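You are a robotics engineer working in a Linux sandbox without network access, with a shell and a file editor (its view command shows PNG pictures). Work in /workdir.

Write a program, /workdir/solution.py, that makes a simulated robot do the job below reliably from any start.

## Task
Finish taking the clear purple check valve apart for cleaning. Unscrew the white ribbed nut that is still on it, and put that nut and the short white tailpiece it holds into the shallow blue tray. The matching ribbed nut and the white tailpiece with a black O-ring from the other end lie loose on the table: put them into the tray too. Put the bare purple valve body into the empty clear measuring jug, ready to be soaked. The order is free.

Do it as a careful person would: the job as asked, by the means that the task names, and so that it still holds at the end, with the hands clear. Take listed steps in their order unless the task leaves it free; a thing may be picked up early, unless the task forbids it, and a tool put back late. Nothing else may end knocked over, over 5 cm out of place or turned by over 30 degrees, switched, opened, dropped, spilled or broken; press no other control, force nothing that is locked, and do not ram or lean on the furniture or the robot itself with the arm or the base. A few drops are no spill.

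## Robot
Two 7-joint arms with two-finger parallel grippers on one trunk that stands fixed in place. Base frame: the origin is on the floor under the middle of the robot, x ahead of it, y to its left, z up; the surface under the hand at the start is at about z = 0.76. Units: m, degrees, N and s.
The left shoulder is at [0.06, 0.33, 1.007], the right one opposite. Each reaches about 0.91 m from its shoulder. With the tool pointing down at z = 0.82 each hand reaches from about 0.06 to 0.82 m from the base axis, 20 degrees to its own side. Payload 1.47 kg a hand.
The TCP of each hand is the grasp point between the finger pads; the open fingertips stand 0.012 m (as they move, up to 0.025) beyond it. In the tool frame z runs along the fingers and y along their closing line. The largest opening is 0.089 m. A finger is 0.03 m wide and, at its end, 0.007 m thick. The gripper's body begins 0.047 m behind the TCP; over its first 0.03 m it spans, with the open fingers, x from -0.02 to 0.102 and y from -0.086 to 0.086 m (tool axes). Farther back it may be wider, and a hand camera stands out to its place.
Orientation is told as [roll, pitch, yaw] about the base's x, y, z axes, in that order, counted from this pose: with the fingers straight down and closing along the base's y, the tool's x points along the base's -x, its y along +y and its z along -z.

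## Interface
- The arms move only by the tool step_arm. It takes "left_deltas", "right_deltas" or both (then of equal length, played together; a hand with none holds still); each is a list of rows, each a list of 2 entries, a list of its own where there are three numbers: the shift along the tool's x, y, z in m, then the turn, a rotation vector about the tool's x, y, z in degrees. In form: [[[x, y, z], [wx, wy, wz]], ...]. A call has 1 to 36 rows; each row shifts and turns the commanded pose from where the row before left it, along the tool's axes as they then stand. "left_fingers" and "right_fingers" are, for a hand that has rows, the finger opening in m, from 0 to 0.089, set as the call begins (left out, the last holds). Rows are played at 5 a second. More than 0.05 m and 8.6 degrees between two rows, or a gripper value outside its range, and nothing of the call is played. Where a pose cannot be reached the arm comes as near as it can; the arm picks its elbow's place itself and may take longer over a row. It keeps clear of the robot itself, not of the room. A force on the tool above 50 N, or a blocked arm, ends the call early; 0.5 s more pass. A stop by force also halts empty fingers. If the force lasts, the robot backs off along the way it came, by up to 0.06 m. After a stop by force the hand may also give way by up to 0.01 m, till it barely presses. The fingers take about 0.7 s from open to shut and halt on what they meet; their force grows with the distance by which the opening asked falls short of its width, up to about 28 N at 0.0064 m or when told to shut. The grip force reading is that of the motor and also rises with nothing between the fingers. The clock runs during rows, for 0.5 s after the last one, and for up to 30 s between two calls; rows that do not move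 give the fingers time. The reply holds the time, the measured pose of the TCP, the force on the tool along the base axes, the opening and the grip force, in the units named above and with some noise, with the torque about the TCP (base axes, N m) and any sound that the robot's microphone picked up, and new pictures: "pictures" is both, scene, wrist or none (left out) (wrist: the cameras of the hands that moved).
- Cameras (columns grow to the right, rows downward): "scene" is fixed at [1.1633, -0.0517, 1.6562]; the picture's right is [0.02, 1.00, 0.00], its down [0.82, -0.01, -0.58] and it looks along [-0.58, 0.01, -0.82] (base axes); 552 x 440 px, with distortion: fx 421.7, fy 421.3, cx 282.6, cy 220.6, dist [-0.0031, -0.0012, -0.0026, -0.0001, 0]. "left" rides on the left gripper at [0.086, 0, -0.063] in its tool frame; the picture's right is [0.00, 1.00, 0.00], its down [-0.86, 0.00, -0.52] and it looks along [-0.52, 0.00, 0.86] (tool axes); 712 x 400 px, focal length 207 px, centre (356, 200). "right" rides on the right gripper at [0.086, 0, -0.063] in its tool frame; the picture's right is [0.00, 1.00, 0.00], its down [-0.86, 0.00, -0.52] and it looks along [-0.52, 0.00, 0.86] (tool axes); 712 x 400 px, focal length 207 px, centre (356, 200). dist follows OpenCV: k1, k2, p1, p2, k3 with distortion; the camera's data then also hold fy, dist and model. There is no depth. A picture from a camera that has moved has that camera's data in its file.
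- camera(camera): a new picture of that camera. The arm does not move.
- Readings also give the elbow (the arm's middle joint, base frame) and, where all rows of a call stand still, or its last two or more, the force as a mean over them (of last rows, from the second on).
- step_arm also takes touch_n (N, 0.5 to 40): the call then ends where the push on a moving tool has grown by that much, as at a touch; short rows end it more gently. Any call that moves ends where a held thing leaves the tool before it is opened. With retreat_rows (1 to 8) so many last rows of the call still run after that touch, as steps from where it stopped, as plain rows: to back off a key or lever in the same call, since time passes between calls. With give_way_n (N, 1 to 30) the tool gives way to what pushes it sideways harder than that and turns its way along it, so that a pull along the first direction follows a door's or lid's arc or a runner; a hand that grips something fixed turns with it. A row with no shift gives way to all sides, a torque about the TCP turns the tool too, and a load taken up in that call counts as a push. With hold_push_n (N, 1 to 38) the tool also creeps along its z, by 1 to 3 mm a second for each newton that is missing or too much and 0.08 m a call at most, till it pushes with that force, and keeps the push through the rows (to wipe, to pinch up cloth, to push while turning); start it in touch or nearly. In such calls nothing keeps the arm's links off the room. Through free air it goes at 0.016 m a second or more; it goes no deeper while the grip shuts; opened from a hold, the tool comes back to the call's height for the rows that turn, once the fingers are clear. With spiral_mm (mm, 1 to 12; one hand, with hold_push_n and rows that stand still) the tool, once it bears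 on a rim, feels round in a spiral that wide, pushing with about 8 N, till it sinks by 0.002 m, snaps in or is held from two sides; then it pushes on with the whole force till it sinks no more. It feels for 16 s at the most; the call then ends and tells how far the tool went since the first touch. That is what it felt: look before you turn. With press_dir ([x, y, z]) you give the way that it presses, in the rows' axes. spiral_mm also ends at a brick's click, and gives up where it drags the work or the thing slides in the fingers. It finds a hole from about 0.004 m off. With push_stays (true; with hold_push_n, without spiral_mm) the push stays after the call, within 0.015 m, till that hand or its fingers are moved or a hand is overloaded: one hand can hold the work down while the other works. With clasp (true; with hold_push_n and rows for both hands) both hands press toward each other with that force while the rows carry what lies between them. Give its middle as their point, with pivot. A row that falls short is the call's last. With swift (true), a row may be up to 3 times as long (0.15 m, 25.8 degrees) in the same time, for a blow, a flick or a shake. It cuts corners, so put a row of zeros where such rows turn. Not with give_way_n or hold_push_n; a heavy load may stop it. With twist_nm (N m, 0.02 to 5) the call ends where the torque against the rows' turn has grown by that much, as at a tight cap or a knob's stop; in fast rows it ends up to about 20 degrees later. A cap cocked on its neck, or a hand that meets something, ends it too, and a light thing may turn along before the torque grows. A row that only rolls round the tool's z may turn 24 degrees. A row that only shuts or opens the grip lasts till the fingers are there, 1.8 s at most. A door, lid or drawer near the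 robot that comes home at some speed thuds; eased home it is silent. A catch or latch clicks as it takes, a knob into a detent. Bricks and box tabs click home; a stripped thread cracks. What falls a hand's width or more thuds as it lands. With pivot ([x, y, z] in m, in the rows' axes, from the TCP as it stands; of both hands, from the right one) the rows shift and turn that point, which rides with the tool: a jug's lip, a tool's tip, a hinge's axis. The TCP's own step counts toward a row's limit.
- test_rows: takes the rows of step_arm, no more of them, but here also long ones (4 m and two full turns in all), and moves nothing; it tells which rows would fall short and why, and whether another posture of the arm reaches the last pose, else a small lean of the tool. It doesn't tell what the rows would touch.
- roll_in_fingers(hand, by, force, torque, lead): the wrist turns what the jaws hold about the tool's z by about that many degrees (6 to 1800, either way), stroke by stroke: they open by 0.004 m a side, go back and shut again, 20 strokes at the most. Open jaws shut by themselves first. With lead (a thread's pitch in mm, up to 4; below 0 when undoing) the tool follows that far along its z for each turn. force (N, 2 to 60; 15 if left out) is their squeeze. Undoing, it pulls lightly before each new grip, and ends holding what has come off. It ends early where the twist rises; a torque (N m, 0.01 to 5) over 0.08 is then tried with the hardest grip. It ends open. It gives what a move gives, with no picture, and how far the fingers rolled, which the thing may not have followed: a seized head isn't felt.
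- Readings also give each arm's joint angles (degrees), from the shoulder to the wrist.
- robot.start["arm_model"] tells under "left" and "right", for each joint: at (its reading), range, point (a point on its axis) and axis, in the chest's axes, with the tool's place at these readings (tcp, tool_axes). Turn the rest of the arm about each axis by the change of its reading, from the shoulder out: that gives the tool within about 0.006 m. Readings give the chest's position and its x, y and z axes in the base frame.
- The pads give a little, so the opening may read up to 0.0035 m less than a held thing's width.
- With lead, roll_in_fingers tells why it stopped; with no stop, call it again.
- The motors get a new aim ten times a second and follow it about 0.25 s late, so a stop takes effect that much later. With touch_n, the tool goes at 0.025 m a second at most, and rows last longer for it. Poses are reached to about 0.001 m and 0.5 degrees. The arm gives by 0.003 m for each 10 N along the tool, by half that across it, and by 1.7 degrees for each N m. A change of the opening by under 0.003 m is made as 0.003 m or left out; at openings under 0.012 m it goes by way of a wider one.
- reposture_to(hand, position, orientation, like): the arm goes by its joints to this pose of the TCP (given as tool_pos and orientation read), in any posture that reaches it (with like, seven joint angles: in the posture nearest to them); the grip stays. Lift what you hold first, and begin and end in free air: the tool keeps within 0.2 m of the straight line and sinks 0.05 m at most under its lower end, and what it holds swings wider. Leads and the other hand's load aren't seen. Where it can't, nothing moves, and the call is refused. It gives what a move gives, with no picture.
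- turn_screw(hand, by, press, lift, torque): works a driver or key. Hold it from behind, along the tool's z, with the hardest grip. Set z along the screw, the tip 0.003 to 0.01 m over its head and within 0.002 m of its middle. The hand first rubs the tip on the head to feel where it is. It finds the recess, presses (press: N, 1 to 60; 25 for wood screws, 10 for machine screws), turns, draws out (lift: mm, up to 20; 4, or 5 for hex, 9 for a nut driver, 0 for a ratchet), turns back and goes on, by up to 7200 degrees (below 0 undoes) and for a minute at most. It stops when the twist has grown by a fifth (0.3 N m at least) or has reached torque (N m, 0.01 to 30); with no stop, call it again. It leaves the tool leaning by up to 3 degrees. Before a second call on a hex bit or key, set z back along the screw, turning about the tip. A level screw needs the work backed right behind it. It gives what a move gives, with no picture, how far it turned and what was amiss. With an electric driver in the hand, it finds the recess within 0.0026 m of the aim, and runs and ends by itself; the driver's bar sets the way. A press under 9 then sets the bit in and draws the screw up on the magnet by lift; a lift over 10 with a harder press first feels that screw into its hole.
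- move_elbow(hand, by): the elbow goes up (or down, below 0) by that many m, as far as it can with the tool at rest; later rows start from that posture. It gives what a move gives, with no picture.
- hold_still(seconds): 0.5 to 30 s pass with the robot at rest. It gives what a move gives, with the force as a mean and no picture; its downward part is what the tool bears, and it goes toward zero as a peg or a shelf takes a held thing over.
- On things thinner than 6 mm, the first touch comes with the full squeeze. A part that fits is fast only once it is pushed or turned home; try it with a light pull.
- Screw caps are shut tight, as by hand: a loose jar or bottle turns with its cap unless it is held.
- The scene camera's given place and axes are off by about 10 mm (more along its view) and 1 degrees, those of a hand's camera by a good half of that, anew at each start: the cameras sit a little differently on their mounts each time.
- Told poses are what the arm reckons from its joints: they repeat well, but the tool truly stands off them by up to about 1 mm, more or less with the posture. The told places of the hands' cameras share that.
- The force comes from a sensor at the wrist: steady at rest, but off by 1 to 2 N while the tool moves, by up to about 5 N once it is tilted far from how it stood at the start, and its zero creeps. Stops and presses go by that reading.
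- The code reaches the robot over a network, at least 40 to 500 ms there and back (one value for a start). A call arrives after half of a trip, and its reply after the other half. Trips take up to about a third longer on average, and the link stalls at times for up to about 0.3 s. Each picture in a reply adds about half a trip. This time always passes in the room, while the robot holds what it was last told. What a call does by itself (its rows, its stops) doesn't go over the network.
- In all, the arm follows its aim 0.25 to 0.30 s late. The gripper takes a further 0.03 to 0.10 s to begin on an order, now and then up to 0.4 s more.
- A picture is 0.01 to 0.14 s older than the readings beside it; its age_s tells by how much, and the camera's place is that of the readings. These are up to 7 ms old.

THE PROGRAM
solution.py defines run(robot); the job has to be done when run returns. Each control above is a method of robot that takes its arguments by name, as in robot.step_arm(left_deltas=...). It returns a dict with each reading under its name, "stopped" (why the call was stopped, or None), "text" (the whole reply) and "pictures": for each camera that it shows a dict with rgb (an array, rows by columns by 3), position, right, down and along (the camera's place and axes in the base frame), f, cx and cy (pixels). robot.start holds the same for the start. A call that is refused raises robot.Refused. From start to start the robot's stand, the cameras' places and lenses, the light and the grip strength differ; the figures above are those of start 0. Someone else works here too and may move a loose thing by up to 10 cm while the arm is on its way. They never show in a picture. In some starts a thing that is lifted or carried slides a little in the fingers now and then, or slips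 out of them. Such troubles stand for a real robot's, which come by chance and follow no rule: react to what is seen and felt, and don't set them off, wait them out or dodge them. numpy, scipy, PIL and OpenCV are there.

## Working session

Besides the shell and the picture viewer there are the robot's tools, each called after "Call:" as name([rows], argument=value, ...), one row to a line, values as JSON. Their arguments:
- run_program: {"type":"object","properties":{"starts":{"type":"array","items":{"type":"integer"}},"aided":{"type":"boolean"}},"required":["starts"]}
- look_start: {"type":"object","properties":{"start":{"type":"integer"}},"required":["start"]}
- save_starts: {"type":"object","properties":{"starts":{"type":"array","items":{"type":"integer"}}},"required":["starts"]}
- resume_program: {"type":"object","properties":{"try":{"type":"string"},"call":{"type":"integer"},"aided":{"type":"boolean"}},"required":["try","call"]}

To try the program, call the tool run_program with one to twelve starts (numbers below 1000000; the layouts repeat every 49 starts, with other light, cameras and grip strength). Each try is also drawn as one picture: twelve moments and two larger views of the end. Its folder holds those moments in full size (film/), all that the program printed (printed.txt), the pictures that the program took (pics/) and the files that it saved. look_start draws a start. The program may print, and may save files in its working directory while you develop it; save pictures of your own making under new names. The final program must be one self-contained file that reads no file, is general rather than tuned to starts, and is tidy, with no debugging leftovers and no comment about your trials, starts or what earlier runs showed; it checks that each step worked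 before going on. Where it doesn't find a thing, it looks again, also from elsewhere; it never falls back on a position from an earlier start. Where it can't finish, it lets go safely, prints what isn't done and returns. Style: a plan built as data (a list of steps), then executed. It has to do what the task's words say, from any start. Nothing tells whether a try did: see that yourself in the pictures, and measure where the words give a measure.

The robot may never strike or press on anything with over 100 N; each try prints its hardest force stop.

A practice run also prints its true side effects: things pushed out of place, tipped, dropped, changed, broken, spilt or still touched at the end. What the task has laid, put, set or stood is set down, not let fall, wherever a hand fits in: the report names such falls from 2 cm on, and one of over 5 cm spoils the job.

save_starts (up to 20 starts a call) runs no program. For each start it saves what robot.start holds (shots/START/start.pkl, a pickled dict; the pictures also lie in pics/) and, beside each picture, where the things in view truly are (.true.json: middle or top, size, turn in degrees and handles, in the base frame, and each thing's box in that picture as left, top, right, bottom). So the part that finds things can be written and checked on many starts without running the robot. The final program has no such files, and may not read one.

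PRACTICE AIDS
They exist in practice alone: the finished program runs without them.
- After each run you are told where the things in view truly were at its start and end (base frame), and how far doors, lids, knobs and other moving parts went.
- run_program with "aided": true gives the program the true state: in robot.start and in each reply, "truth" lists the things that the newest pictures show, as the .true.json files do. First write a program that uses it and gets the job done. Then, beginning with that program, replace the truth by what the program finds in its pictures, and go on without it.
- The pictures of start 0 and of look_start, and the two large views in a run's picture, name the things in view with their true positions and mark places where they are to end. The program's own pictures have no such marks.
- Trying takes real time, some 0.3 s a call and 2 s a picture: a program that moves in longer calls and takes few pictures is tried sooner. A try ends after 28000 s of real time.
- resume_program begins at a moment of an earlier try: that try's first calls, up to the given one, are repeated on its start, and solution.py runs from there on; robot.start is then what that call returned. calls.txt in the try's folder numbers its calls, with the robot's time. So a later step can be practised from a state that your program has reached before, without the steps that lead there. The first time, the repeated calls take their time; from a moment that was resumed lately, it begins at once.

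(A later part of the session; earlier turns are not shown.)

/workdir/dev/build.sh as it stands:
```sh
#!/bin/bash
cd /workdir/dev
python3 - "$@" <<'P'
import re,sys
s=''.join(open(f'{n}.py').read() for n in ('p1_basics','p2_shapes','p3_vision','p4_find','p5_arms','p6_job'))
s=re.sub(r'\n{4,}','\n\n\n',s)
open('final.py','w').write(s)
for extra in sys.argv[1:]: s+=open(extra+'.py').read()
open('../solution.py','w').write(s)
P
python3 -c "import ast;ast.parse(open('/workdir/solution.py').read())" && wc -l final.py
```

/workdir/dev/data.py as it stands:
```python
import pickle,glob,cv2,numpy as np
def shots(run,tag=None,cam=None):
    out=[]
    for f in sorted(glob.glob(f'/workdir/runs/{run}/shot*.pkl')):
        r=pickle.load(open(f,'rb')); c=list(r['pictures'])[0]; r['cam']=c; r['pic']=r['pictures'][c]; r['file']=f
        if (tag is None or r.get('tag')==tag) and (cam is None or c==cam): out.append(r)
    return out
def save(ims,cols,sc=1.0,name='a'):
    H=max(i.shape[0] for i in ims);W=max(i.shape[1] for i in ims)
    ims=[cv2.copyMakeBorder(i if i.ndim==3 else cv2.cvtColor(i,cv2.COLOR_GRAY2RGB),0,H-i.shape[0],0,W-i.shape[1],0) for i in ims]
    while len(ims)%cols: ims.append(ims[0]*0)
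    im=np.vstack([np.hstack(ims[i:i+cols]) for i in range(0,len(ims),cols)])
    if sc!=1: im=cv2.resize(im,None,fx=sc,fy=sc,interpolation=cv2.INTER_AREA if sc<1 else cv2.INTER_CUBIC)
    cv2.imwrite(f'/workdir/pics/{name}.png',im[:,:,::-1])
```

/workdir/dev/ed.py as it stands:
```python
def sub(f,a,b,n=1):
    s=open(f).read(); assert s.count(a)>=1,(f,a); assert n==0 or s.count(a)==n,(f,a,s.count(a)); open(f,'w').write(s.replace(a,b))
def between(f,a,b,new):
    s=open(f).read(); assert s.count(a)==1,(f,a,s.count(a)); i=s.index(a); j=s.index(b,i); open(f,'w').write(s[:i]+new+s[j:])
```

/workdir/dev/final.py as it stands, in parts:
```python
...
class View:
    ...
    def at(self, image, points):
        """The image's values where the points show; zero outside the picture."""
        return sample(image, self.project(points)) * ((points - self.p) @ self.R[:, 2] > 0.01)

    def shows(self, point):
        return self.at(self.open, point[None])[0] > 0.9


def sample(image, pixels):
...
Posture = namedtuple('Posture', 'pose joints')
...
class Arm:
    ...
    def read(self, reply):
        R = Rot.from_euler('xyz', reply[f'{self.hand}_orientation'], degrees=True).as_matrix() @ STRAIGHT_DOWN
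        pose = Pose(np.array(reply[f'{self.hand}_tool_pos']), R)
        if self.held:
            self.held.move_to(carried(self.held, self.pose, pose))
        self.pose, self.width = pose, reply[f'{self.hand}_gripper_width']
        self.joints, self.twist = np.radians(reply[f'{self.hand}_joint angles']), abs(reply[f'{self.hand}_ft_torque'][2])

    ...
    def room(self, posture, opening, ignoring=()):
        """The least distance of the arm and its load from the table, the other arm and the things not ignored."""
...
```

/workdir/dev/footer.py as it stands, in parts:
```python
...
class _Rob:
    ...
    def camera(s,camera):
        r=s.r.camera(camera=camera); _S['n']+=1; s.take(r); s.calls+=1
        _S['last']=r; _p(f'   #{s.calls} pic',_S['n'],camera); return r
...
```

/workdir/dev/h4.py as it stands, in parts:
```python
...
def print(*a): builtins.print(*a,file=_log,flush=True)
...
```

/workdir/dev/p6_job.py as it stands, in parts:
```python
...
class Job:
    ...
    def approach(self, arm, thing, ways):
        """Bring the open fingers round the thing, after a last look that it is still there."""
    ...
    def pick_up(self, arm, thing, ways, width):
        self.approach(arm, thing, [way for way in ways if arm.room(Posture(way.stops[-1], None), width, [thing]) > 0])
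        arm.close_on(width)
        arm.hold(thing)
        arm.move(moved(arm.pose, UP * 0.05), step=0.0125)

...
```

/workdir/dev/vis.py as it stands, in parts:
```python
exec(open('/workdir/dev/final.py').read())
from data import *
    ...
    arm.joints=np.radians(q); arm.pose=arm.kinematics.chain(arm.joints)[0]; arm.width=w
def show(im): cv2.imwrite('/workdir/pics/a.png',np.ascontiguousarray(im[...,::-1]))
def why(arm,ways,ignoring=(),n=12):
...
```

View /workdir/runs/042_start69/film.png

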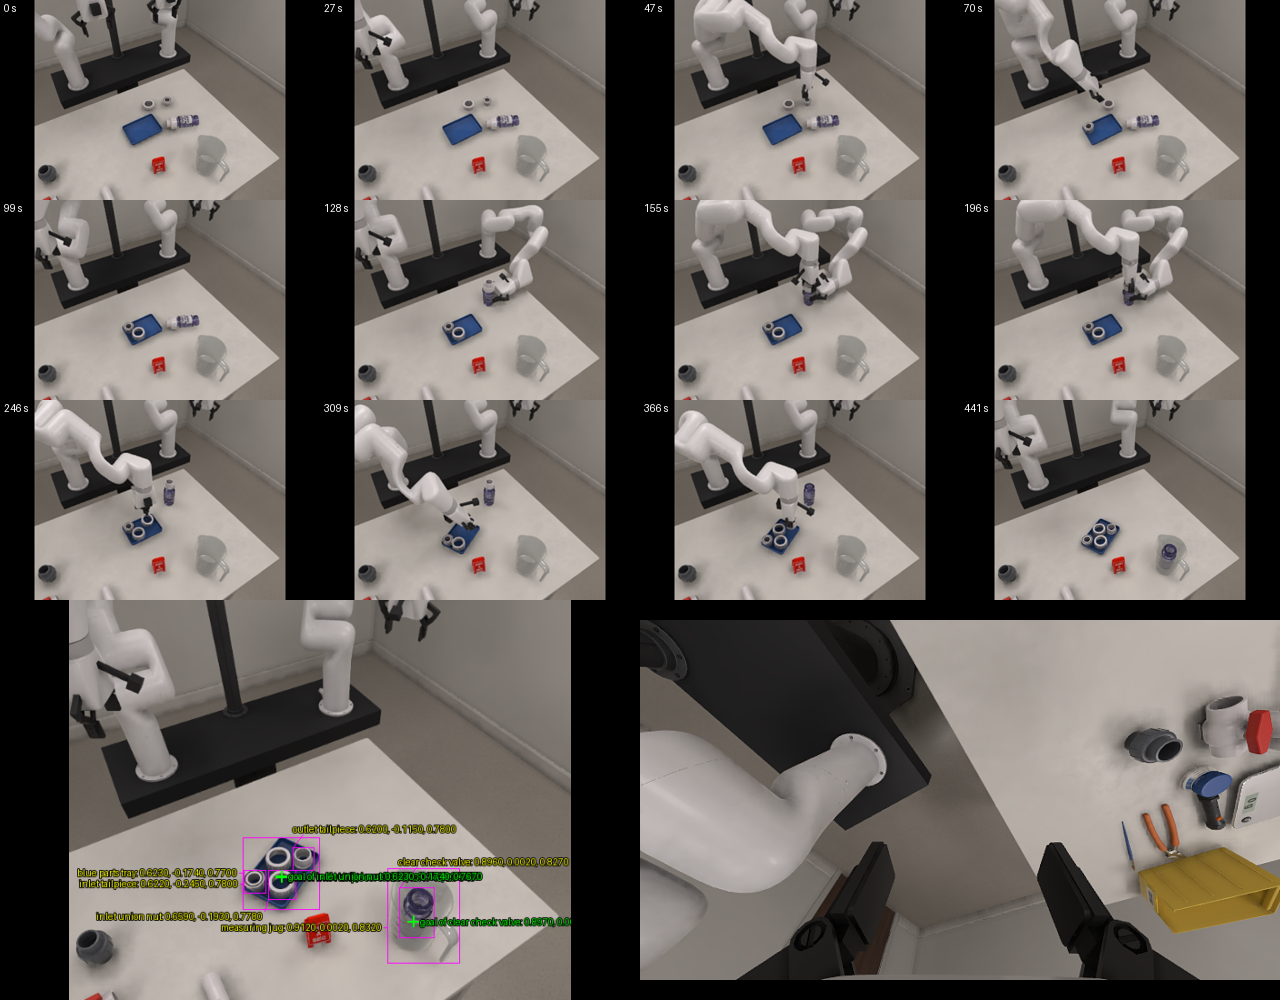

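```bash
cd /workdir/dev; python3 - <<'E'
from ed import *
sub('p6_job.py',"""        self.approach(arm, thing, [way for way in ways if arm.room(Posture(way.stops[-1], None), width, [thing]) > 0])
""","""        def closes_on_it_alone(way):
            grip = Posture(way.stops[-1], None)
            return all(arm.room(grip, opening, [thing]) > 0 for opening in (width, (width + way.opening) / 2))

        self.approach(arm, thing, filter(closes_on_it_alone, ways))
""")
E
./build.sh; python3 - <<'E'
import ast,re,collections
src=open('/workdir/dev/final.py').read(); t=ast.parse(src)
words=collections.Counter(re.findall(r'[A-Za-z_]\w*',re.sub(r'""".*?"""|#.*','',src)))
names=set()
for n in ast.walk(t):
    if isinstance(n,(ast.FunctionDef,ast.ClassDef)): names.add(n.name)
    elif isinstance(n,ast.Name) and isinstance(n.ctx,ast.Store): names.add(n.id)
    elif isinstance(n,ast.Attribute) and isinstance(n.ctx,ast.Store): names.add(n.attr)
    elif isinstance(n,ast.alias): names.add(n.asname or n.name)
    elif isinstance(n,ast.arg): names.add(n.arg)
print('once:',[n for n in names if words[n]<2])
for f in ast.walk(t):
    if isinstance(f,ast.FunctionDef):
        st={n.id for n in ast.walk(f) if isinstance(n,ast.Name) and isinstance(n.ctx,ast.Store)}|{a.arg for a in f.args.args}
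        ld={n.id for n in ast.walk(f) if isinstance(n,ast.Name) and isinstance(n.ctx,ast.Load)}
        if st-ld-{'_'}: print(f.name,st-ld-{'_'})
print(max(map(len,src.split('\n'))))
E
grep -n "open(\|truth\|print(" final.py; grep -n "#" final.py | grep -v -- "-----" | sed 's/.*#/#/'
```

```text
1553 final.py
once: ['shows', 'run']
arm_for {'self'}
approach {'self'}
reach_for_nut {'self'}
130
1550:            print(f'Trouble on the way to "{step.goal}": {trouble}')
1553:    print('\n'.join(f'Not done: {step.goal}' for step in undone()) or 'Done.')
# a wide clipped patch is table, a narrow one white plastic
# pixels by which the bright table eats into a dark outline
# an uncalibrated camera errs in its size
# the tool's axes where roll, pitch and yaw read zero
# the hand travels to the first stop; the others follow in straight lines
# the elbow stays bent one way
# behind the tip, outside the pad, radius
# plain moves
# planned moves
# where both hands work at ease
# in the tray's axes: a zigzag, filled from one end
# over the middle; a tailpiece is held above the tray's rim
# set-down ways end so far above the resting place
# the fingers open by so much where there is little room
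# looking
# handling
# the steps
# a step that keeps failing waits for the others
```

```bash
cd /workdir/dev; python3 - <<'E'
from ed import *
sub('p3_vision.py',"""
    def shows(self, point):
        return self.at(self.open, point[None])[0] > 0.9
""","")
E
./build.sh; cmp final.py ../solution.py && echo same; md5sum ../solution.py
```

```text
1550 final.py
same
6490fe8b889bc8a4b46b15926be4382e  ../solution.py
```

Call:
run_program(starts=[100,101,102,103,104,105,106,107,108,109,110,111])

```text
start 100: the program ran to its end; ended at 345 s after 162 calls; force stops 0; side effects: none; picture: runs/043_start100/film.png
truly, at the start (base frame, m): clear check valve middle [0.624, 0.05, 0.791], turned -24.0 degrees; outlet tailpiece middle [0.591, -0.023, 0.791], turned 156.0 degrees; blue parts tray middle [0.54, -0.15, 0.77], turned -90.0 degrees; inlet tailpiece middle [0.45, 0.05, 0.776], turned -90.0 degrees; parts tray top [0.54, -0.15, 0.764], turned -90.0 degrees; inlet union nut middle [0.42, -0.05, 0.774], turned -90.0 degrees; measuring jug middle [0.865, 0.0, 0.832], turned 0.0 degrees; inlet o-ring middle [0.45, 0.05, 0.791], turned -90.0 degrees
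truly, at the end (base frame, m): clear check valve middle [0.849, -0.003, 0.827], turned 46.0 degrees; outlet tailpiece middle [0.57, -0.097, 0.78], turned 111.0 degrees; blue parts tray middle [0.54, -0.15, 0.77], turned -90.0 degrees; inlet tailpiece middle [0.508, -0.209, 0.78], turned -94.0 degrees; parts tray top [0.54, -0.15, 0.764], turned -90.0 degrees; inlet union nut middle [0.562, -0.183, 0.778], turned -116.0 degrees; measuring jug middle [0.864, 0.0, 0.832], turned 0.0 degrees; inlet o-ring middle [0.508, -0.209, 0.795], turned -94.0 degrees; grey tailpiece middle [0.56, -0.59, 0.82], turned 90.0 degrees; grey union nut middle [0.56, -0.59, 0.801], turned -90.0 degrees; grey pipe union middle [0.56, -0.59, 0.782], turned -90.0 degrees
truly, parts that move: desk sign back leaf turns from -20 (shut) to 0 (open) degrees: 0 at the start, 0 to 0 on the way, 0 at the end; valve flap turns from 0 (shut) to 50 (open) degrees: -0 at the start, -0 to -0 on the way, -0 at the end
Done.

start 101: the program ran to its end; ended at 292 s after 161 calls; force stops 0; side effects: none; picture: runs/043_start101/film.png
truly, at the start (base frame, m): clear check valve middle [0.624, 0.15, 0.791], turned -24.0 degrees; outlet tailpiece middle [0.591, 0.077, 0.791], turned 156.0 degrees; blue parts tray middle [0.54, -0.05, 0.77], turned -90.0 degrees; inlet tailpiece middle [0.45, 0.15, 0.776], turned -90.0 degrees; parts tray top [0.54, -0.05, 0.764], turned -90.0 degrees; inlet union nut middle [0.42, 0.05, 0.774], turned -90.0 degrees; measuring jug middle [0.865, 0.1, 0.832], turned 0.0 degrees; inlet o-ring middle [0.45, 0.15, 0.791], turned -90.0 degrees
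truly, at the end (base frame, m): clear check valve middle [0.849, 0.101, 0.827], turned 47.0 degrees; outlet tailpiece middle [0.567, 0.003, 0.78], turned 100.0 degrees; blue parts tray middle [0.54, -0.05, 0.77], turned -90.0 degrees; inlet tailpiece middle [0.508, -0.107, 0.78], turned -95.0 degrees; parts tray top [0.54, -0.05, 0.764], turned -90.0 degrees; inlet union nut middle [0.562, -0.082, 0.778], turned -115.0 degrees; measuring jug middle [0.865, 0.1, 0.832], turned 0.0 degrees; grey tailpiece middle [0.56, -0.49, 0.82], turned 90.0 degrees; grey union nut middle [0.56, -0.49, 0.801], turned -90.0 degrees; grey pipe union middle [0.56, -0.49, 0.782], turned -90.0 degrees
truly, parts that move: desk sign back leaf turns from -20 (shut) to 0 (open) degrees: 0 at the start, 0 to 0 on the way, 0 at the end; valve flap turns from 0 (shut) to 50 (open) degrees: -0 at the start, -0 to -0 on the way, -0 at the end
Done.

start 102: the program ran to its end; ended at 363 s after 164 calls; force stops 0; side effects: none; picture: runs/043_start102/film.png
truly, at the start (base frame, m): clear check valve middle [0.624, 0.1, 0.791], turned -24.0 degrees; outlet tailpiece middle [0.591, 0.027, 0.791], turned 156.0 degrees; blue parts tray middle [0.54, -0.1, 0.77], turned -90.0 degrees; inlet tailpiece middle [0.45, 0.1, 0.776], turned -90.0 degrees; parts tray top [0.54, -0.1, 0.764], turned -90.0 degrees; inlet union nut middle [0.42, 0.0, 0.774], turned -90.0 degrees; measuring jug middle [0.865, 0.05, 0.832], turned 0.0 degrees; inlet o-ring middle [0.45, 0.1, 0.791], turned -90.0 degrees
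truly, at the end (base frame, m): clear check valve middle [0.853, 0.049, 0.827], turned 50.0 degrees; outlet tailpiece middle [0.569, -0.047, 0.78], turned 113.0 degrees; blue parts tray middle [0.54, -0.1, 0.77], turned -90.0 degrees; inlet tailpiece middle [0.508, -0.158, 0.78], turned -92.0 degrees; parts tray top [0.54, -0.1, 0.764], turned -90.0 degrees; inlet union nut middle [0.562, -0.133, 0.778], turned -116.0 degrees; measuring jug middle [0.865, 0.05, 0.832], turned 0.0 degrees; grey tailpiece middle [0.56, -0.54, 0.82], turned 90.0 degrees; grey union nut middle [0.56, -0.54, 0.801], turned -90.0 degrees; grey pipe union middle [0.56, -0.54, 0.782], turned -90.0 degrees; inlet o-ring middle [0.508, -0.158, 0.795], turned -92.0 degrees
truly, parts that move: desk sign back leaf turns from -20 (shut) to 0 (open) degrees: 0 at the start, 0 to 0 on the way, 0 at the end; valve flap turns from 0 (shut) to 50 (open) degrees: -0 at the start, -0 to -0 on the way, -0 at the end
Done.

start 103: the program ran to its end; ended at 292 s after 164 calls; force stops 0; side effects: none; picture: runs/043_start103/film.png
truly, at the start (base frame, m): clear check valve middle [0.674, 0.05, 0.791], turned -24.0 degrees; outlet tailpiece middle [0.641, -0.023, 0.791], turned 156.0 degrees; blue parts tray middle [0.59, -0.15, 0.77], turned -90.0 degrees; inlet tailpiece middle [0.5, 0.05, 0.776], turned -90.0 degrees; parts tray top [0.59, -0.15, 0.764], turned -90.0 degrees; inlet union nut middle [0.47, -0.05, 0.774], turned -90.0 degrees; measuring jug middle [0.915, 0.0, 0.832], turned 0.0 degrees; inlet o-ring middle [0.5, 0.05, 0.791], turned -90.0 degrees
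truly, at the end (base frame, m): clear check valve middle [0.901, 0.002, 0.827], turned 49.0 degrees; outlet tailpiece middle [0.618, -0.096, 0.78], turned 56.0 degrees; blue parts tray middle [0.59, -0.15, 0.77], turned -90.0 degrees; inlet tailpiece middle [0.558, -0.208, 0.78], turned -92.0 degrees; parts tray top [0.59, -0.15, 0.764], turned -90.0 degrees; inlet union nut middle [0.612, -0.182, 0.778], turned -104.0 degrees; measuring jug middle [0.914, 0.001, 0.832], turned -1.0 degrees; inlet o-ring middle [0.558, -0.208, 0.795], turned -92.0 degrees
truly, parts that move: desk sign back leaf turns from -20 (shut) to 0 (open) degrees: 0 at the start, 0 to 0 on the way, 0 at the end; valve flap turns from 0 (shut) to 50 (open) degrees: -0 at the start, -0 to -0 on the way, -0 at the end
Done.

start 104: the program ran to its end; ended at 302 s after 164 calls; force stops 0; side effects: none; picture: runs/043_start104/film.png
truly, at the start (base frame, m): clear check valve middle [0.674, 0.1, 0.791], turned -24.0 degrees; outlet tailpiece middle [0.641, 0.027, 0.791], turned 156.0 degrees; blue parts tray middle [0.59, -0.1, 0.77], turned -90.0 degrees; inlet tailpiece middle [0.5, 0.1, 0.776], turned -90.0 degrees; parts tray top [0.59, -0.1, 0.764], turned -90.0 degrees; inlet union nut middle [0.47, 0.0, 0.774], turned -90.0 degrees; measuring jug middle [0.915, 0.05, 0.832], turned 0.0 degrees; inlet o-ring middle [0.5, 0.1, 0.791], turned -90.0 degrees
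truly, at the end (base frame, m): clear check valve middle [0.892, 0.05, 0.827], turned 45.0 degrees; outlet tailpiece middle [0.619, -0.046, 0.78], turned 68.0 degrees; blue parts tray middle [0.59, -0.1, 0.77], turned -90.0 degrees; inlet tailpiece middle [0.559, -0.159, 0.78], turned -90.0 degrees; parts tray top [0.59, -0.1, 0.764], turned -90.0 degrees; inlet union nut middle [0.612, -0.13, 0.778], turned -101.0 degrees; measuring jug middle [0.915, 0.05, 0.832], turned 0.0 degrees; grey tailpiece middle [0.61, -0.54, 0.82], turned 90.0 degrees
truly, parts that move: desk sign back leaf turns from -20 (shut) to 0 (open) degrees: 0 at the start, 0 to 0 on the way, 0 at the end; valve flap turns from 0 (shut) to 50 (open) degrees: -0 at the start, -0 to -0 on the way, -0 at the end
Done.

start 105: the program ran to its end; ended at 327 s after 161 calls; force stops 0; side effects: none; picture: runs/043_start105/film.png
truly, at the start (base frame, m): clear check valve middle [0.624, 0.05, 0.791], turned -24.0 degrees; outlet tailpiece middle [0.591, -0.023, 0.791], turned 156.0 degrees; blue parts tray middle [0.54, -0.15, 0.77], turned -90.0 degrees; inlet tailpiece middle [0.45, 0.05, 0.776], turned -90.0 degrees; parts tray top [0.54, -0.15, 0.764], turned -90.0 degrees; inlet union nut middle [0.42, -0.05, 0.774], turned -90.0 degrees; measuring jug middle [0.865, 0.0, 0.832], turned 0.0 degrees; inlet o-ring middle [0.45, 0.05, 0.791], turned -90.0 degrees
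truly, at the end (base frame, m): clear check valve middle [0.852, 0.0, 0.827], turned 46.0 degrees; outlet tailpiece middle [0.567, -0.096, 0.78], turned 95.0 degrees; blue parts tray middle [0.54, -0.15, 0.77], turned -90.0 degrees; inlet tailpiece middle [0.507, -0.207, 0.78], turned -89.0 degrees; parts tray top [0.54, -0.15, 0.764], turned -90.0 degrees; inlet union nut middle [0.562, -0.182, 0.778], turned -102.0 degrees; measuring jug middle [0.865, 0.0, 0.832], turned 0.0 degrees; inlet o-ring middle [0.507, -0.207, 0.795], turned -89.0 degrees; grey tailpiece middle [0.56, -0.59, 0.82], turned 90.0 degrees; grey union nut middle [0.56, -0.59, 0.801], turned -90.0 degrees; grey pipe union middle [0.56, -0.59, 0.782], turned -90.0 degrees
truly, parts that move: desk sign back leaf turns from -20 (shut) to 0 (open) degrees: 0 at the start, 0 to 0 on the way, 0 at the end; valve flap turns from 0 (shut) to 50 (open) degrees: -0 at the start, -0 to -0 on the way, -0 at the end
Done.

start 106: the program ran to its end; ended at 363 s after 162 calls; force stops 0; side effects: none; picture: runs/043_start106/film.png
truly, at the start (base frame, m): clear check valve middle [0.624, 0.15, 0.791], turned -24.0 degrees; outlet tailpiece middle [0.591, 0.077, 0.791], turned 156.0 degrees; blue parts tray middle [0.54, -0.05, 0.77], turned -90.0 degrees; inlet tailpiece middle [0.45, 0.15, 0.776], turned -90.0 degrees; parts tray top [0.54, -0.05, 0.764], turned -90.0 degrees; inlet union nut middle [0.42, 0.05, 0.774], turned -90.0 degrees; measuring jug middle [0.865, 0.1, 0.832], turned 0.0 degrees; inlet o-ring middle [0.45, 0.15, 0.791], turned -90.0 degrees; outlet union nut middle [0.599, 0.094, 0.791], turned -24.0 degrees
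truly, at the end (base frame, m): clear check valve middle [0.851, 0.098, 0.827], turned 44.0 degrees; outlet tailpiece middle [0.568, 0.004, 0.78], turned 98.0 degrees; blue parts tray middle [0.54, -0.05, 0.77], turned -90.0 degrees; inlet tailpiece middle [0.508, -0.108, 0.78], turned -90.0 degrees; parts tray top [0.54, -0.05, 0.764], turned -90.0 degrees; inlet union nut middle [0.563, -0.082, 0.778], turned -115.0 degrees; measuring jug middle [0.865, 0.1, 0.832], turned 0.0 degrees; grey tailpiece middle [0.56, -0.49, 0.82], turned 90.0 degrees; grey union nut middle [0.56, -0.49, 0.801], turned -90.0 degrees; grey pipe union middle [0.56, -0.49, 0.782], turned -90.0 degrees
truly, parts that move: desk sign back leaf turns from -20 (shut) to 0 (open) degrees: 0 at the start, 0 to 0 on the way, 0 at the end; valve flap turns from 0 (shut) to 50 (open) degrees: -0 at the start, -0 to -0 on the way, -0 at the end
Done.

start 107: the program ran to its end; ended at 335 s after 176 calls; force stops 0; side effects: none; picture: runs/043_start107/film.png
truly, at the start (base frame, m): clear check valve middle [0.624, 0.1, 0.791], turned -24.0 degrees; outlet tailpiece middle [0.591, 0.027, 0.791], turned 156.0 degrees; blue parts tray middle [0.54, -0.1, 0.77], turned -90.0 degrees; inlet tailpiece middle [0.45, 0.1, 0.776], turned -90.0 degrees; parts tray top [0.54, -0.1, 0.764], turned -90.0 degrees; inlet union nut middle [0.42, 0.0, 0.774], turned -90.0 degrees; measuring jug middle [0.865, 0.05, 0.832], turned 0.0 degrees; inlet o-ring middle [0.45, 0.1, 0.791], turned -90.0 degrees
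truly, at the end (base frame, m): clear check valve middle [0.851, 0.049, 0.827], turned 49.0 degrees; outlet tailpiece middle [0.524, -0.087, 0.78], turned 108.0 degrees; blue parts tray middle [0.496, -0.139, 0.77], turned -90.0 degrees; inlet tailpiece middle [0.464, -0.195, 0.78], turned -94.0 degrees; parts tray top [0.496, -0.139, 0.764], turned -90.0 degrees; inlet union nut middle [0.518, -0.169, 0.778], turned -119.0 degrees; measuring jug middle [0.865, 0.05, 0.832], turned 0.0 degrees; inlet o-ring middle [0.464, -0.195, 0.795], turned -94.0 degrees; grey tailpiece middle [0.56, -0.54, 0.82], turned 90.0 degrees; grey union nut middle [0.56, -0.54, 0.801], turned -90.0 degrees; grey pipe union middle [0.56, -0.54, 0.782], turned -90.0 degrees
truly, parts that move: desk sign back leaf turns from -20 (shut) to 0 (open) degrees: 0 at the start, 0 to 0 on the way, 0 at the end; white ball valve handle turns from 90 (shut) to 0 (open) degrees: 0 at the start, 0 to 0 on the way, 0 at the end; valve flap turns from 0 (shut) to 50 (open) degrees: -0 at the start, -0 to -0 on the way, -0 at the end
Trouble on the way to "the left camera is calibrated": the views of the tray do not agree
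Done.

start 108: the program ran to its end; ended at 361 s after 172 calls; force stops 0; side effects: none; picture: runs/043_start108/film.png
truly, at the start (base frame, m): clear check valve middle [0.674, 0.05, 0.791], turned -24.0 degrees; outlet tailpiece middle [0.641, -0.023, 0.791], turned 156.0 degrees; blue parts tray middle [0.59, -0.15, 0.77], turned -90.0 degrees; inlet tailpiece middle [0.5, 0.05, 0.776], turned -90.0 degrees; parts tray top [0.59, -0.15, 0.764], turned -90.0 degrees; inlet union nut middle [0.47, -0.05, 0.774], turned -90.0 degrees; measuring jug middle [0.915, 0.0, 0.832], turned 0.0 degrees; inlet o-ring middle [0.5, 0.05, 0.791], turned -90.0 degrees
truly, at the end (base frame, m): clear check valve middle [0.899, 0.001, 0.827], turned -61.0 degrees; outlet tailpiece middle [0.57, -0.129, 0.78], turned 89.0 degrees; blue parts tray middle [0.54, -0.183, 0.77], turned -91.0 degrees; inlet tailpiece middle [0.506, -0.239, 0.78], turned -90.0 degrees; parts tray top [0.54, -0.183, 0.764], turned -91.0 degrees; inlet union nut middle [0.562, -0.213, 0.778], turned -136.0 degrees; measuring jug middle [0.912, -0.002, 0.832], turned -2.0 degrees; inlet o-ring middle [0.506, -0.239, 0.795], turned -90.0 degrees
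truly, parts that move: desk sign back leaf turns from -20 (shut) to 0 (open) degrees: 0 at the start, 0 to 0 on the way, 0 at the end; valve flap turns from 0 (shut) to 50 (open) degrees: -0 at the start, -0 to -0 on the way, -0 at the end
Trouble on the way to "the left camera is calibrated": the views of the tray do not agree
Done.

start 109: the program ran to its end; ended at 362 s after 187 calls; force stops 0; side effects: none; picture: runs/043_start109/film.png
truly, at the start (base frame, m): clear check valve middle [0.674, 0.1, 0.791], turned -24.0 degrees; outlet tailpiece middle [0.641, 0.027, 0.791], turned 156.0 degrees; blue parts tray middle [0.59, -0.1, 0.77], turned -90.0 degrees; inlet tailpiece middle [0.5, 0.1, 0.776], turned -90.0 degrees; parts tray top [0.59, -0.1, 0.764], turned -90.0 degrees; inlet union nut middle [0.47, 0.0, 0.774], turned -90.0 degrees; measuring jug middle [0.915, 0.05, 0.832], turned 0.0 degrees; inlet o-ring middle [0.5, 0.1, 0.791], turned -90.0 degrees
truly, at the end (base frame, m): clear check valve middle [0.899, 0.05, 0.827], turned 11.0 degrees; outlet tailpiece middle [0.619, -0.048, 0.78], turned 105.0 degrees; blue parts tray middle [0.59, -0.1, 0.77], turned -90.0 degrees; inlet tailpiece middle [0.557, -0.158, 0.78], turned -91.0 degrees; parts tray top [0.59, -0.1, 0.764], turned -90.0 degrees; inlet union nut middle [0.612, -0.133, 0.778], turned -104.0 degrees; measuring jug middle [0.913, 0.05, 0.832], turned 0.0 degrees; grey tailpiece middle [0.61, -0.54, 0.82], turned 90.0 degrees
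truly, parts that move: desk sign back leaf turns from -20 (shut) to 0 (open) degrees: 0 at the start, 0 to 0 on the way, 0 at the end; valve flap turns from 0 (shut) to 50 (open) degrees: -0 at the start, -0 to -0 on the way, -0 at the end
Trouble on the way to "the bare body is in the jug": the valve body does not go into the jug
Done.

start 110: the program ran to its end; ended at 304 s after 163 calls; force stops 0; side effects: none; picture: runs/043_start110/film.png
truly, at the start (base frame, m): clear check valve middle [0.624, 0.05, 0.791], turned -24.0 degrees; outlet tailpiece middle [0.591, -0.023, 0.791], turned 156.0 degrees; blue parts tray middle [0.54, -0.15, 0.77], turned -90.0 degrees; inlet tailpiece middle [0.45, 0.05, 0.776], turned -90.0 degrees; parts tray top [0.54, -0.15, 0.764], turned -90.0 degrees; inlet union nut middle [0.42, -0.05, 0.774], turned -90.0 degrees; measuring jug middle [0.865, 0.0, 0.832], turned 0.0 degrees; inlet o-ring middle [0.45, 0.05, 0.791], turned -90.0 degrees; outlet union nut middle [0.599, -0.006, 0.791], turned -24.0 degrees
truly, at the end (base frame, m): clear check valve middle [0.85, -0.004, 0.827], turned 36.0 degrees; outlet tailpiece middle [0.568, -0.096, 0.78], turned 60.0 degrees; blue parts tray middle [0.54, -0.15, 0.77], turned -90.0 degrees; inlet tailpiece middle [0.508, -0.207, 0.78], turned -89.0 degrees; parts tray top [0.54, -0.15, 0.764], turned -90.0 degrees; inlet union nut middle [0.562, -0.183, 0.778], turned -114.0 degrees; measuring jug middle [0.865, 0.0, 0.832], turned 0.0 degrees; inlet o-ring middle [0.508, -0.207, 0.795], turned -89.0 degrees; grey tailpiece middle [0.56, -0.59, 0.82], turned 90.0 degrees; grey union nut middle [0.56, -0.59, 0.801], turned -90.0 degrees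; grey pipe union middle [0.56, -0.59, 0.782], turned -90.0 degrees
truly, parts that move: desk sign back leaf turns from -20 (shut) to 0 (open) degrees: 0 at the start, 0 to 0 on the way, 0 at the end; valve flap turns from 0 (shut) to 50 (open) degrees: -0 at the start, -0 to -0 on the way, -0 at the end
Done.

start 111: the program ran to its end; ended at 334 s after 162 calls; force stops 0; side effects: none; picture: runs/043_start111/film.png
truly, at the start (base frame, m): clear check valve middle [0.624, 0.15, 0.791], turned -24.0 degrees; outlet tailpiece middle [0.591, 0.077, 0.791], turned 156.0 degrees; blue parts tray middle [0.54, -0.05, 0.77], turned -90.0 degrees; inlet tailpiece middle [0.45, 0.15, 0.776], turned -90.0 degrees; parts tray top [0.54, -0.05, 0.764], turned -90.0 degrees; inlet union nut middle [0.42, 0.05, 0.774], turned -90.0 degrees; measuring jug middle [0.865, 0.1, 0.832], turned 0.0 degrees; inlet o-ring middle [0.45, 0.15, 0.791], turned -90.0 degrees
truly, at the end (base frame, m): clear check valve middle [0.852, 0.098, 0.827], turned 45.0 degrees; outlet tailpiece middle [0.568, 0.004, 0.78], turned 99.0 degrees; blue parts tray middle [0.54, -0.05, 0.77], turned -90.0 degrees; inlet tailpiece middle [0.508, -0.108, 0.78], turned -90.0 degrees; parts tray top [0.54, -0.05, 0.764], turned -90.0 degrees; inlet union nut middle [0.563, -0.083, 0.778], turned -116.0 degrees; measuring jug middle [0.865, 0.1, 0.832], turned 0.0 degrees; grey tailpiece middle [0.56, -0.49, 0.82], turned 90.0 degrees; grey union nut middle [0.56, -0.49, 0.801], turned -90.0 degrees; grey pipe union middle [0.56, -0.49, 0.782], turned -90.0 degrees
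truly, parts that move: desk sign back leaf turns from -20 (shut) to 0 (open) degrees: 0 at the start, 0 to 0 on the way, 0 at the end; valve flap turns from 0 (shut) to 50 (open) degrees: -0 at the start, -0 to -0 on the way, -0 at the end
Done.
```

```bash
cd /workdir/runs; cat > ../dev/montage.py <<'E'
import sys,glob,cv2,numpy as np
tiles=[]
for d in sorted(glob.glob(f'/workdir/runs/{sys.argv[1]}_start*')):
    im=cv2.imread(sorted(glob.glob(d+'/film/*.png'))[-1]); h,w=im.shape[:2]
    t=cv2.resize(im[int(h*.38):int(h*.98),int(w*.22):int(w*.92)],(420,290),interpolation=cv2.INTER_CUBIC)
    cv2.putText(t,d.split('start')[-1],(5,22),0,0.7,(0,255,255),2); tiles.append(t)
while len(tiles)%3: tiles.append(tiles[0]*0)
cv2.imwrite('/workdir/pics/a.png',np.vstack([np.hstack(tiles[i:i+3]) for i in range(0,len(tiles),3)]))
E
python3 ../dev/montage.py 043; ls 043_start109/pics | tail -30; tail -62 043_start109/calls.txt | tr '\n' ';'
```

```text
096_right.json
096_right.png
143_right.json
143_right.png
153_right.json
153_right.png
155_right.json
155_right.png
162_right.json
162_right.png
170_right.json
170_right.png
175_left.json
175_left.png
177_left.json
177_left.png
182_left.json
182_left.png
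194_left.json
194_left.png
202_left.json
202_left.png
204_left.json
204_left.png
210_left.json
210_left.png
220_left.json
220_left.png
224_right.json
224_right.png
126 243.2 s step_arm;127 245.0 s step_arm;128 246.1 s step_arm;129 247.6 s step_arm;130 249.1 s step_arm;131 249.3 s camera;132 250.4 s step_arm;133 252.2 s step_arm;134 254.8 s step_arm;135 255.8 s step_arm;136 257.1 s step_arm;137 258.7 s step_arm;138 258.8 s camera;139 262.0 s step_arm;140 266.8 s reposture_to;141 271.6 s step_arm;142 271.8 s camera;143 275.2 s step_arm;144 275.3 s camera;145 278.9 s step_arm;146 280.6 s step_arm;147 282.3 s step_arm;148 284.7 s step_arm;149 284.8 s camera;150 286.6 s step_arm;151 289.0 s step_arm;152 289.8 s step_arm;153 296.6 s step_arm;154 298.5 s step_arm;155 301.7 s step_arm;156 303.0 s step_arm;157 305.1 s step_arm;158 308.3 s step_arm;159 308.5 s camera;160 309.6 s step_arm;161 311.1 s step_arm;162 313.5 s step_arm;163 314.6 s step_arm;164 315.9 s step_arm;165 318.5 s step_arm;166 318.7 s camera;167 321.8 s step_arm;168 321.9 s camera;169 322.9 s step_arm;170 326.4 s step_arm;171 328.1 s step_arm;172 329.8 s step_arm;173 332.1 s step_arm;174 332.2 s camera;175 334.6 s step_arm;176 336.9 s step_arm;177 337.9 s step_arm;178 344.0 s step_arm;179 346.6 s step_arm;180 347.7 s step_arm;181 349.1 s step_arm;182 350.8 s step_arm;183 350.9 s camera;184 355.8 s step_arm;185 358.7 s step_arm;186 358.9 s camera;187 362.2 s step_arm;
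```

View /workdir/pics/a.png

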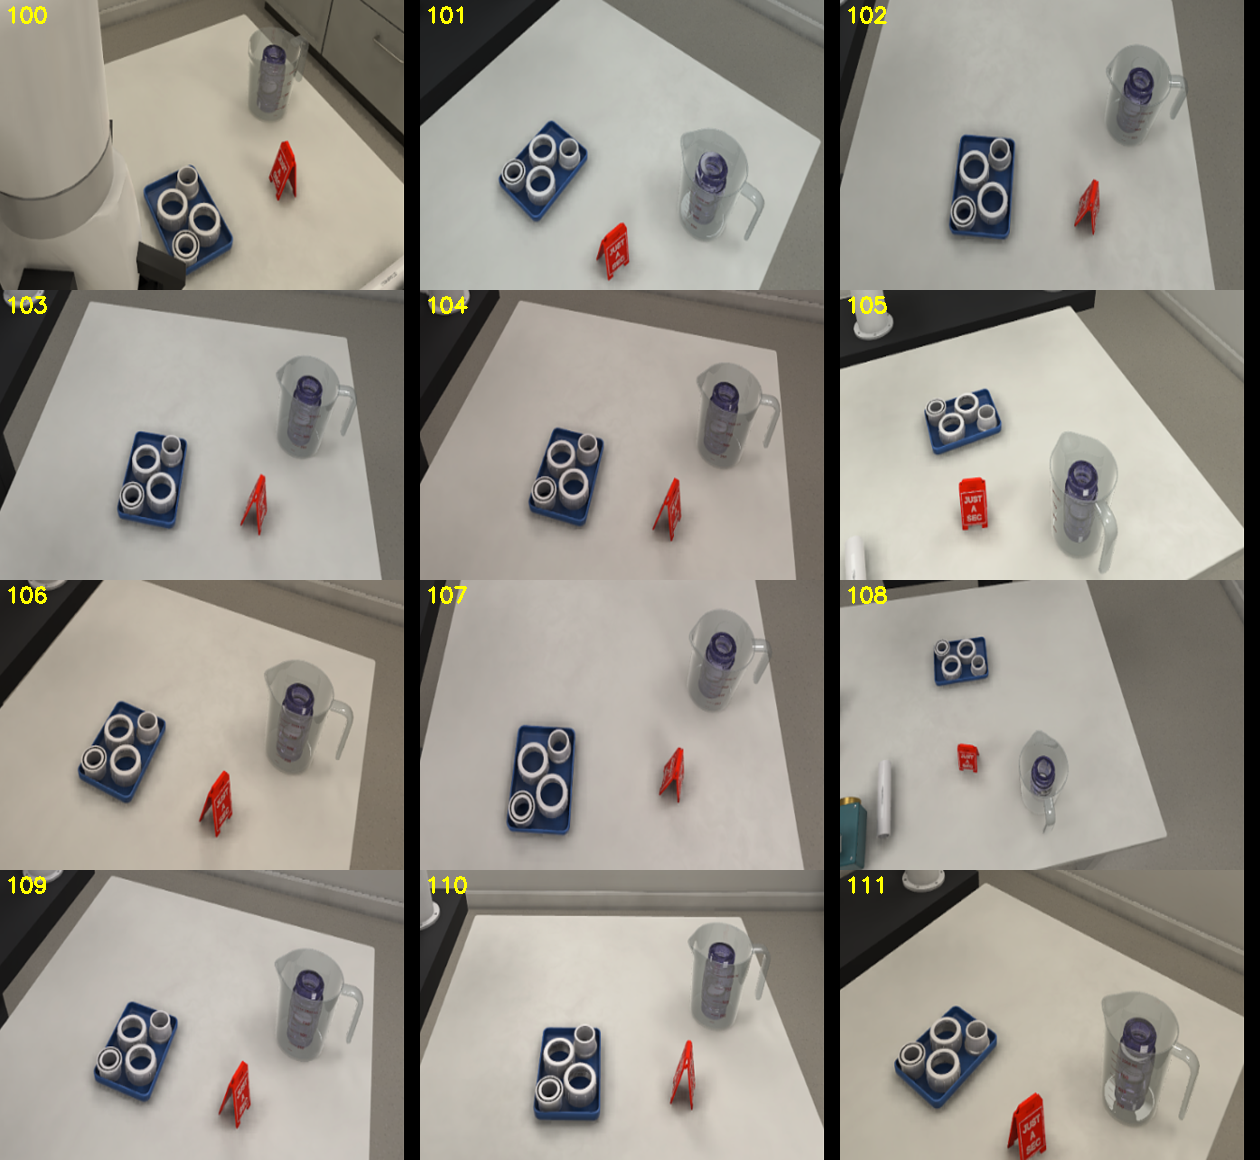

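```bash
cd /workdir; cp solution.py dev/v1_12of12.py; cat > solution.py <<'E'
def run(robot):
    print(robot.start['text'])
    for c in ('left','scene'):
        r=robot.camera(camera=c); print([(t['name'],t['centre'],t.get('yaw'),t.get('tilt')) for t in r['truth'] if 'jug' in t['name'] or 'check' in t['name']])
E
```

```text
(no output)
```

Call:
resume_program(try="043_start109", call=154, aided=true)

```text
start 109: the program ran to its end; ended at 299 s after 2 calls; force stops 0; side effects: valve is still touched; picture: runs/044_start109/film.png
truly, at the start (base frame, m): clear check valve middle [0.674, 0.1, 0.791], turned -24.0 degrees; outlet tailpiece middle [0.641, 0.027, 0.791], turned 156.0 degrees; blue parts tray middle [0.59, -0.1, 0.77], turned -90.0 degrees; inlet tailpiece middle [0.5, 0.1, 0.776], turned -90.0 degrees; parts tray top [0.59, -0.1, 0.764], turned -90.0 degrees; inlet union nut middle [0.47, 0.0, 0.774], turned -90.0 degrees; measuring jug middle [0.915, 0.05, 0.832], turned 0.0 degrees; inlet o-ring middle [0.5, 0.1, 0.791], turned -90.0 degrees
truly, at the end (base frame, m): clear check valve middle [0.901, 0.05, 0.828], turned 38.0 degrees; outlet tailpiece middle [0.619, -0.048, 0.78], turned 105.0 degrees; blue parts tray middle [0.59, -0.1, 0.77], turned -90.0 degrees; inlet tailpiece middle [0.557, -0.158, 0.78], turned -91.0 degrees; parts tray top [0.59, -0.1, 0.764], turned -90.0 degrees; inlet union nut middle [0.612, -0.133, 0.778], turned -104.0 degrees; measuring jug middle [0.915, 0.05, 0.832], turned 0.0 degrees; valve flap middle [0.901, 0.05, 0.811], turned to -0.0 degrees (shut 0.0, open 50.0); desk sign back leaf middle [0.815, -0.135, 0.807], turned to 0.0 degrees (shut -20.0, open 0.0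); red desk sign middle [0.796, -0.129, 0.807], turned -106.0 degrees; outlet union nut middle [0.569, -0.082, 0.778], turned 16.0 degrees; inlet o-ring middle [0.557, -0.158, 0.795], turned -91.0 degrees; long pipe stub middle [0.85, -0.361, 0.777], turned 91.0 degrees; grey tailpiece middle [0.61, -0.54, 0.82], turned 90.0 degrees
truly, parts that move: desk sign back leaf turns from -20 (shut) to 0 (open) degrees: 0 at the start, 0 to 0 on the way, 0 at the end; valve flap turns from 0 (shut) to 50 (open) degrees: -0 at the start, -0 to -0 on the way, -0 at the end
t: 298.5
left_tool_pos: [0.8983, 0.0511, 0.9107]
left_orientation: [0.0, 55.1, 161.5]
left_ft_force: [0.2, -0.4, 0.6]
left_ft_torque: [0.05, 0.03, 0.06]
left_gripper_width: 0.0512
left_finger_force: 27.4
left_joint angles: [18.7, 70.0, -0.5, 44.0, 1.7, 10.8, -1.3]
left_elbow: [0.338, 0.2361, 1.0581]
right_tool_pos: [0.3002, -0.3999, 1.0999]
right_orientation: [0.1, -0.1, -120.0]
right_ft_force: [-0.2, 0.0, -0.4]
right_ft_torque: [-0.01, -0.02, 0.0]
right_gripper_width: 0.0887
right_finger_force: 0.2
right_joint angles: [-3.0, -44.5, -7.8, 131.3, -5.6, 92.8, -68.8]
right_elbow: [-0.1079, -0.3278, 1.252]
left joints allow a turn about the tool's z of: [200.0, -200.0]
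chest position: [-0.0002, 0.0002, 1.007]
chest axes: [[1.0, 0.0, 0.0], [0.0, 1.0, 0.0], [0.0, 0.0, 1.0]]
stopped in row 6 (left hand): the force on the tool changed by as much as was asked; the commanded pose now lies on the row's line, as far along as the tool got
[('clear check valve', [0.901, 0.05, 0.828], 38.0, 1), ('measuring jug', [0.915, 0.05, 0.832], 0.0, 0)]
[('clear check valve', [0.901, 0.05, 0.828], 38.0, 1), ('measuring jug', [0.915, 0.05, 0.832], 0.0, 0)]
```

Call:
resume_program(try="043_start109", call=153, aided=true)

```text
start 109: the program ran to its end; ended at 297 s after 2 calls; force stops 0; side effects: valve is still touched; picture: runs/045_start109/film.png
truly, at the start (base frame, m): clear check valve middle [0.674, 0.1, 0.791], turned -24.0 degrees; outlet tailpiece middle [0.641, 0.027, 0.791], turned 156.0 degrees; blue parts tray middle [0.59, -0.1, 0.77], turned -90.0 degrees; inlet tailpiece middle [0.5, 0.1, 0.776], turned -90.0 degrees; parts tray top [0.59, -0.1, 0.764], turned -90.0 degrees; inlet union nut middle [0.47, 0.0, 0.774], turned -90.0 degrees; measuring jug middle [0.915, 0.05, 0.832], turned 0.0 degrees; inlet o-ring middle [0.5, 0.1, 0.791], turned -90.0 degrees
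truly, at the end (base frame, m): clear check valve middle [0.902, 0.049, 0.835], turned 38.0 degrees; outlet tailpiece middle [0.619, -0.048, 0.78], turned 105.0 degrees; blue parts tray middle [0.59, -0.1, 0.77], turned -90.0 degrees; inlet tailpiece middle [0.557, -0.158, 0.78], turned -91.0 degrees; parts tray top [0.59, -0.1, 0.764], turned -90.0 degrees; inlet union nut middle [0.612, -0.133, 0.778], turned -104.0 degrees; measuring jug middle [0.915, 0.05, 0.832], turned 0.0 degrees; valve flap middle [0.901, 0.049, 0.818], turned to -0.0 degrees (shut 0.0, open 50.0); desk sign back leaf middle [0.815, -0.135, 0.807], turned to 0.0 degrees (shut -20.0, open 0.0); red desk sign middle [0.796, -0.129, 0.807], turned -106.0 degrees; outlet union nut middle [0.569, -0.082, 0.778], turned 16.0 degrees; inlet o-ring middle [0.557, -0.158, 0.795], turned -91.0 degrees; long pipe stub middle [0.85, -0.361, 0.777], turned 91.0 degrees; grey tailpiece middle [0.61, -0.54, 0.82], turned 90.0 degrees
truly, parts that move: desk sign back leaf turns from -20 (shut) to 0 (open) degrees: 0 at the start, 0 to 0 on the way, 0 at the end; valve flap turns from 0 (shut) to 50 (open) degrees: -0 at the start, -0 to -0 on the way, -0 at the end
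t: 296.6
left_tool_pos: [0.8983, 0.0506, 0.9183]
left_orientation: [0.0, 55.1, 161.5]
left_ft_force: [-0.2, -0.3, -1.1]
left_ft_torque: [0.03, 0.07, 0.05]
left_gripper_width: 0.0512
left_finger_force: 27.4
left_joint angles: [18.8, 69.3, -0.6, 44.0, 1.7, 11.6, -1.2]
left_elbow: [0.337, 0.2361, 1.0611]
right_tool_pos: [0.3002, -0.3999, 1.0999]
right_orientation: [0.1, -0.1, -120.0]
right_ft_force: [-0.3, 0.0, -0.1]
right_ft_torque: [0.0, -0.03, 0.0]
right_gripper_width: 0.0887
right_finger_force: 0.2
right_joint angles: [-3.0, -44.5, -7.8, 131.3, -5.6, 92.8, -68.8]
right_elbow: [-0.1079, -0.3278, 1.252]
left joints allow a turn about the tool's z of: [200.0, -200.0]
chest position: [-0.0002, 0.0002, 1.007]
chest axes: [[1.0, 0.0, 0.0], [0.0, 1.0, 0.0], [0.0, 0.0, 1.0]]
[('clear check valve', [0.902, 0.049, 0.835], 38.0, 1), ('measuring jug', [0.915, 0.05, 0.832], 0.0, 0)]
[('clear check valve', [0.902, 0.049, 0.835], 38.0, 1), ('measuring jug', [0.915, 0.05, 0.832], 0.0, 0)]
```

```bash
cd /workdir/dev; ./build.sh footer; cat vis.py
```

```text
1550 final.py
exec(open('/workdir/dev/final.py').read())
from data import *
np.set_printoptions(precision=3,suppress=True,linewidth=200)
def truth(r): return {t['name']:t for t in r['truth']}
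def shot(run,n):
    f=glob.glob(f'/workdir/runs/{run}/shot{n:02d}_*.pkl')[0]; r=pickle.load(open(f,'rb')); c=list(r['pictures'])[0]
    return View(r['pictures'][c],r['tint'],r['mount']),r
def draw(view,things,sc=2,crop=True,pad=25):
    im=cv2.resize(view.rgb,None,fx=sc,fy=sc,interpolation=cv2.INTER_CUBIC); allp=[]
    for t in things:
        for e in edges_of(t,view):
            P=view.project(t.place(e.points)); allp.append(P)
            for p in P: cv2.circle(im,tuple(((p*sc-0.5)*16).astype(int).tolist()),16,(0,255,0) if e.kind!='bore' else (255,0,0),-1,shift=4)
    if crop and allp:
        P=np.vstack(allp); a=np.maximum((P.min(0)-pad)*sc,0).astype(int); b=np.maximum((P.max(0)+pad)*sc,a+10).astype(int); im=im[a[1]:b[1],a[0]:b[0]]
    return im
class _R: pass
def fake(start=0):
    r=_R(); r.start=pickle.load(open(f'/workdir/shots/{start}/start.pkl','rb')); r.Refused=KeyError; return Job(r)
def put(arm,q,w):
    arm.joints=np.radians(q); arm.pose=arm.kinematics.chain(arm.joints)[0]; arm.width=w
def show(im): cv2.imwrite('/workdir/pics/a.png',np.ascontiguousarray(im[...,::-1]))
def why(arm,ways,ignoring=(),n=12):
    start=Posture(arm.pose,arm.joints); gap=min(PASSING_GAP,arm.room(start,arm.width)-0.003); print('gap',gap)
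    rated=[(w,arm.room(Posture(w.stops[-1],None),w.opening,ignoring)) for w in ways]
    print(len(rated),'ways; best room',max(r for w,r in rated),'ok',sum(r>WORKING_GAP for w,r in rated))
    rated=[(w.cost+200*max(0,0.006-r),w,r) for w,r in rated if r>WORKING_GAP]
    for c,w,r in sorted(rated,key=lambda x:x[0])[:n]:
        f=w.stops[0]; s=f'{c:.2f} h{tool_heading(f.R):.0f} room {r*1000:.1f} first {arm.room(Posture(f,None),w.opening)*1000:.1f} reach {arm.reaches(f)}'
        for route in arm.routes(f):
            st=start; m=9
            for g in route:
                leg=arm.trace(st,g)
                if leg is None: m=None; break
                m=min([m]+[arm.room(p,w.opening) for p in leg]); st=leg[-1]
            s+=f' | {m if m is None else round(m*1000,1)}'
        print(s)
```

Call:
run_program(starts=[109], aided=true)

```text
start 109: the program ran to its end; ended at 312 s after 162 calls; force stops 0; side effects: none; picture: runs/046_start109/film.png
truly, at the start (base frame, m): clear check valve middle [0.674, 0.1, 0.791], turned -24.0 degrees; outlet tailpiece middle [0.641, 0.027, 0.791], turned 156.0 degrees; blue parts tray middle [0.59, -0.1, 0.77], turned -90.0 degrees; inlet tailpiece middle [0.5, 0.1, 0.776], turned -90.0 degrees; parts tray top [0.59, -0.1, 0.764], turned -90.0 degrees; inlet union nut middle [0.47, 0.0, 0.774], turned -90.0 degrees; measuring jug middle [0.915, 0.05, 0.832], turned 0.0 degrees; inlet o-ring middle [0.5, 0.1, 0.791], turned -90.0 degrees
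truly, at the end (base frame, m): clear check valve middle [0.9, 0.052, 0.827], turned 44.0 degrees; outlet tailpiece middle [0.619, -0.045, 0.78], turned 97.0 degrees; blue parts tray middle [0.59, -0.1, 0.77], turned -90.0 degrees; inlet tailpiece middle [0.557, -0.158, 0.78], turned -90.0 degrees; parts tray top [0.59, -0.1, 0.764], turned -90.0 degrees; inlet union nut middle [0.612, -0.131, 0.778], turned -104.0 degrees; measuring jug middle [0.914, 0.051, 0.832], turned -1.0 degrees; grey tailpiece middle [0.61, -0.54, 0.82], turned 90.0 degrees
truly, parts that move: desk sign back leaf turns from -20 (shut) to 0 (open) degrees: 0 at the start, 0 to 0 on the way, 0 at the end; valve flap turns from 0 (shut) to 50 (open) degrees: -0 at the start, -0 to -0 on the way, -0 at the end
Done.
```

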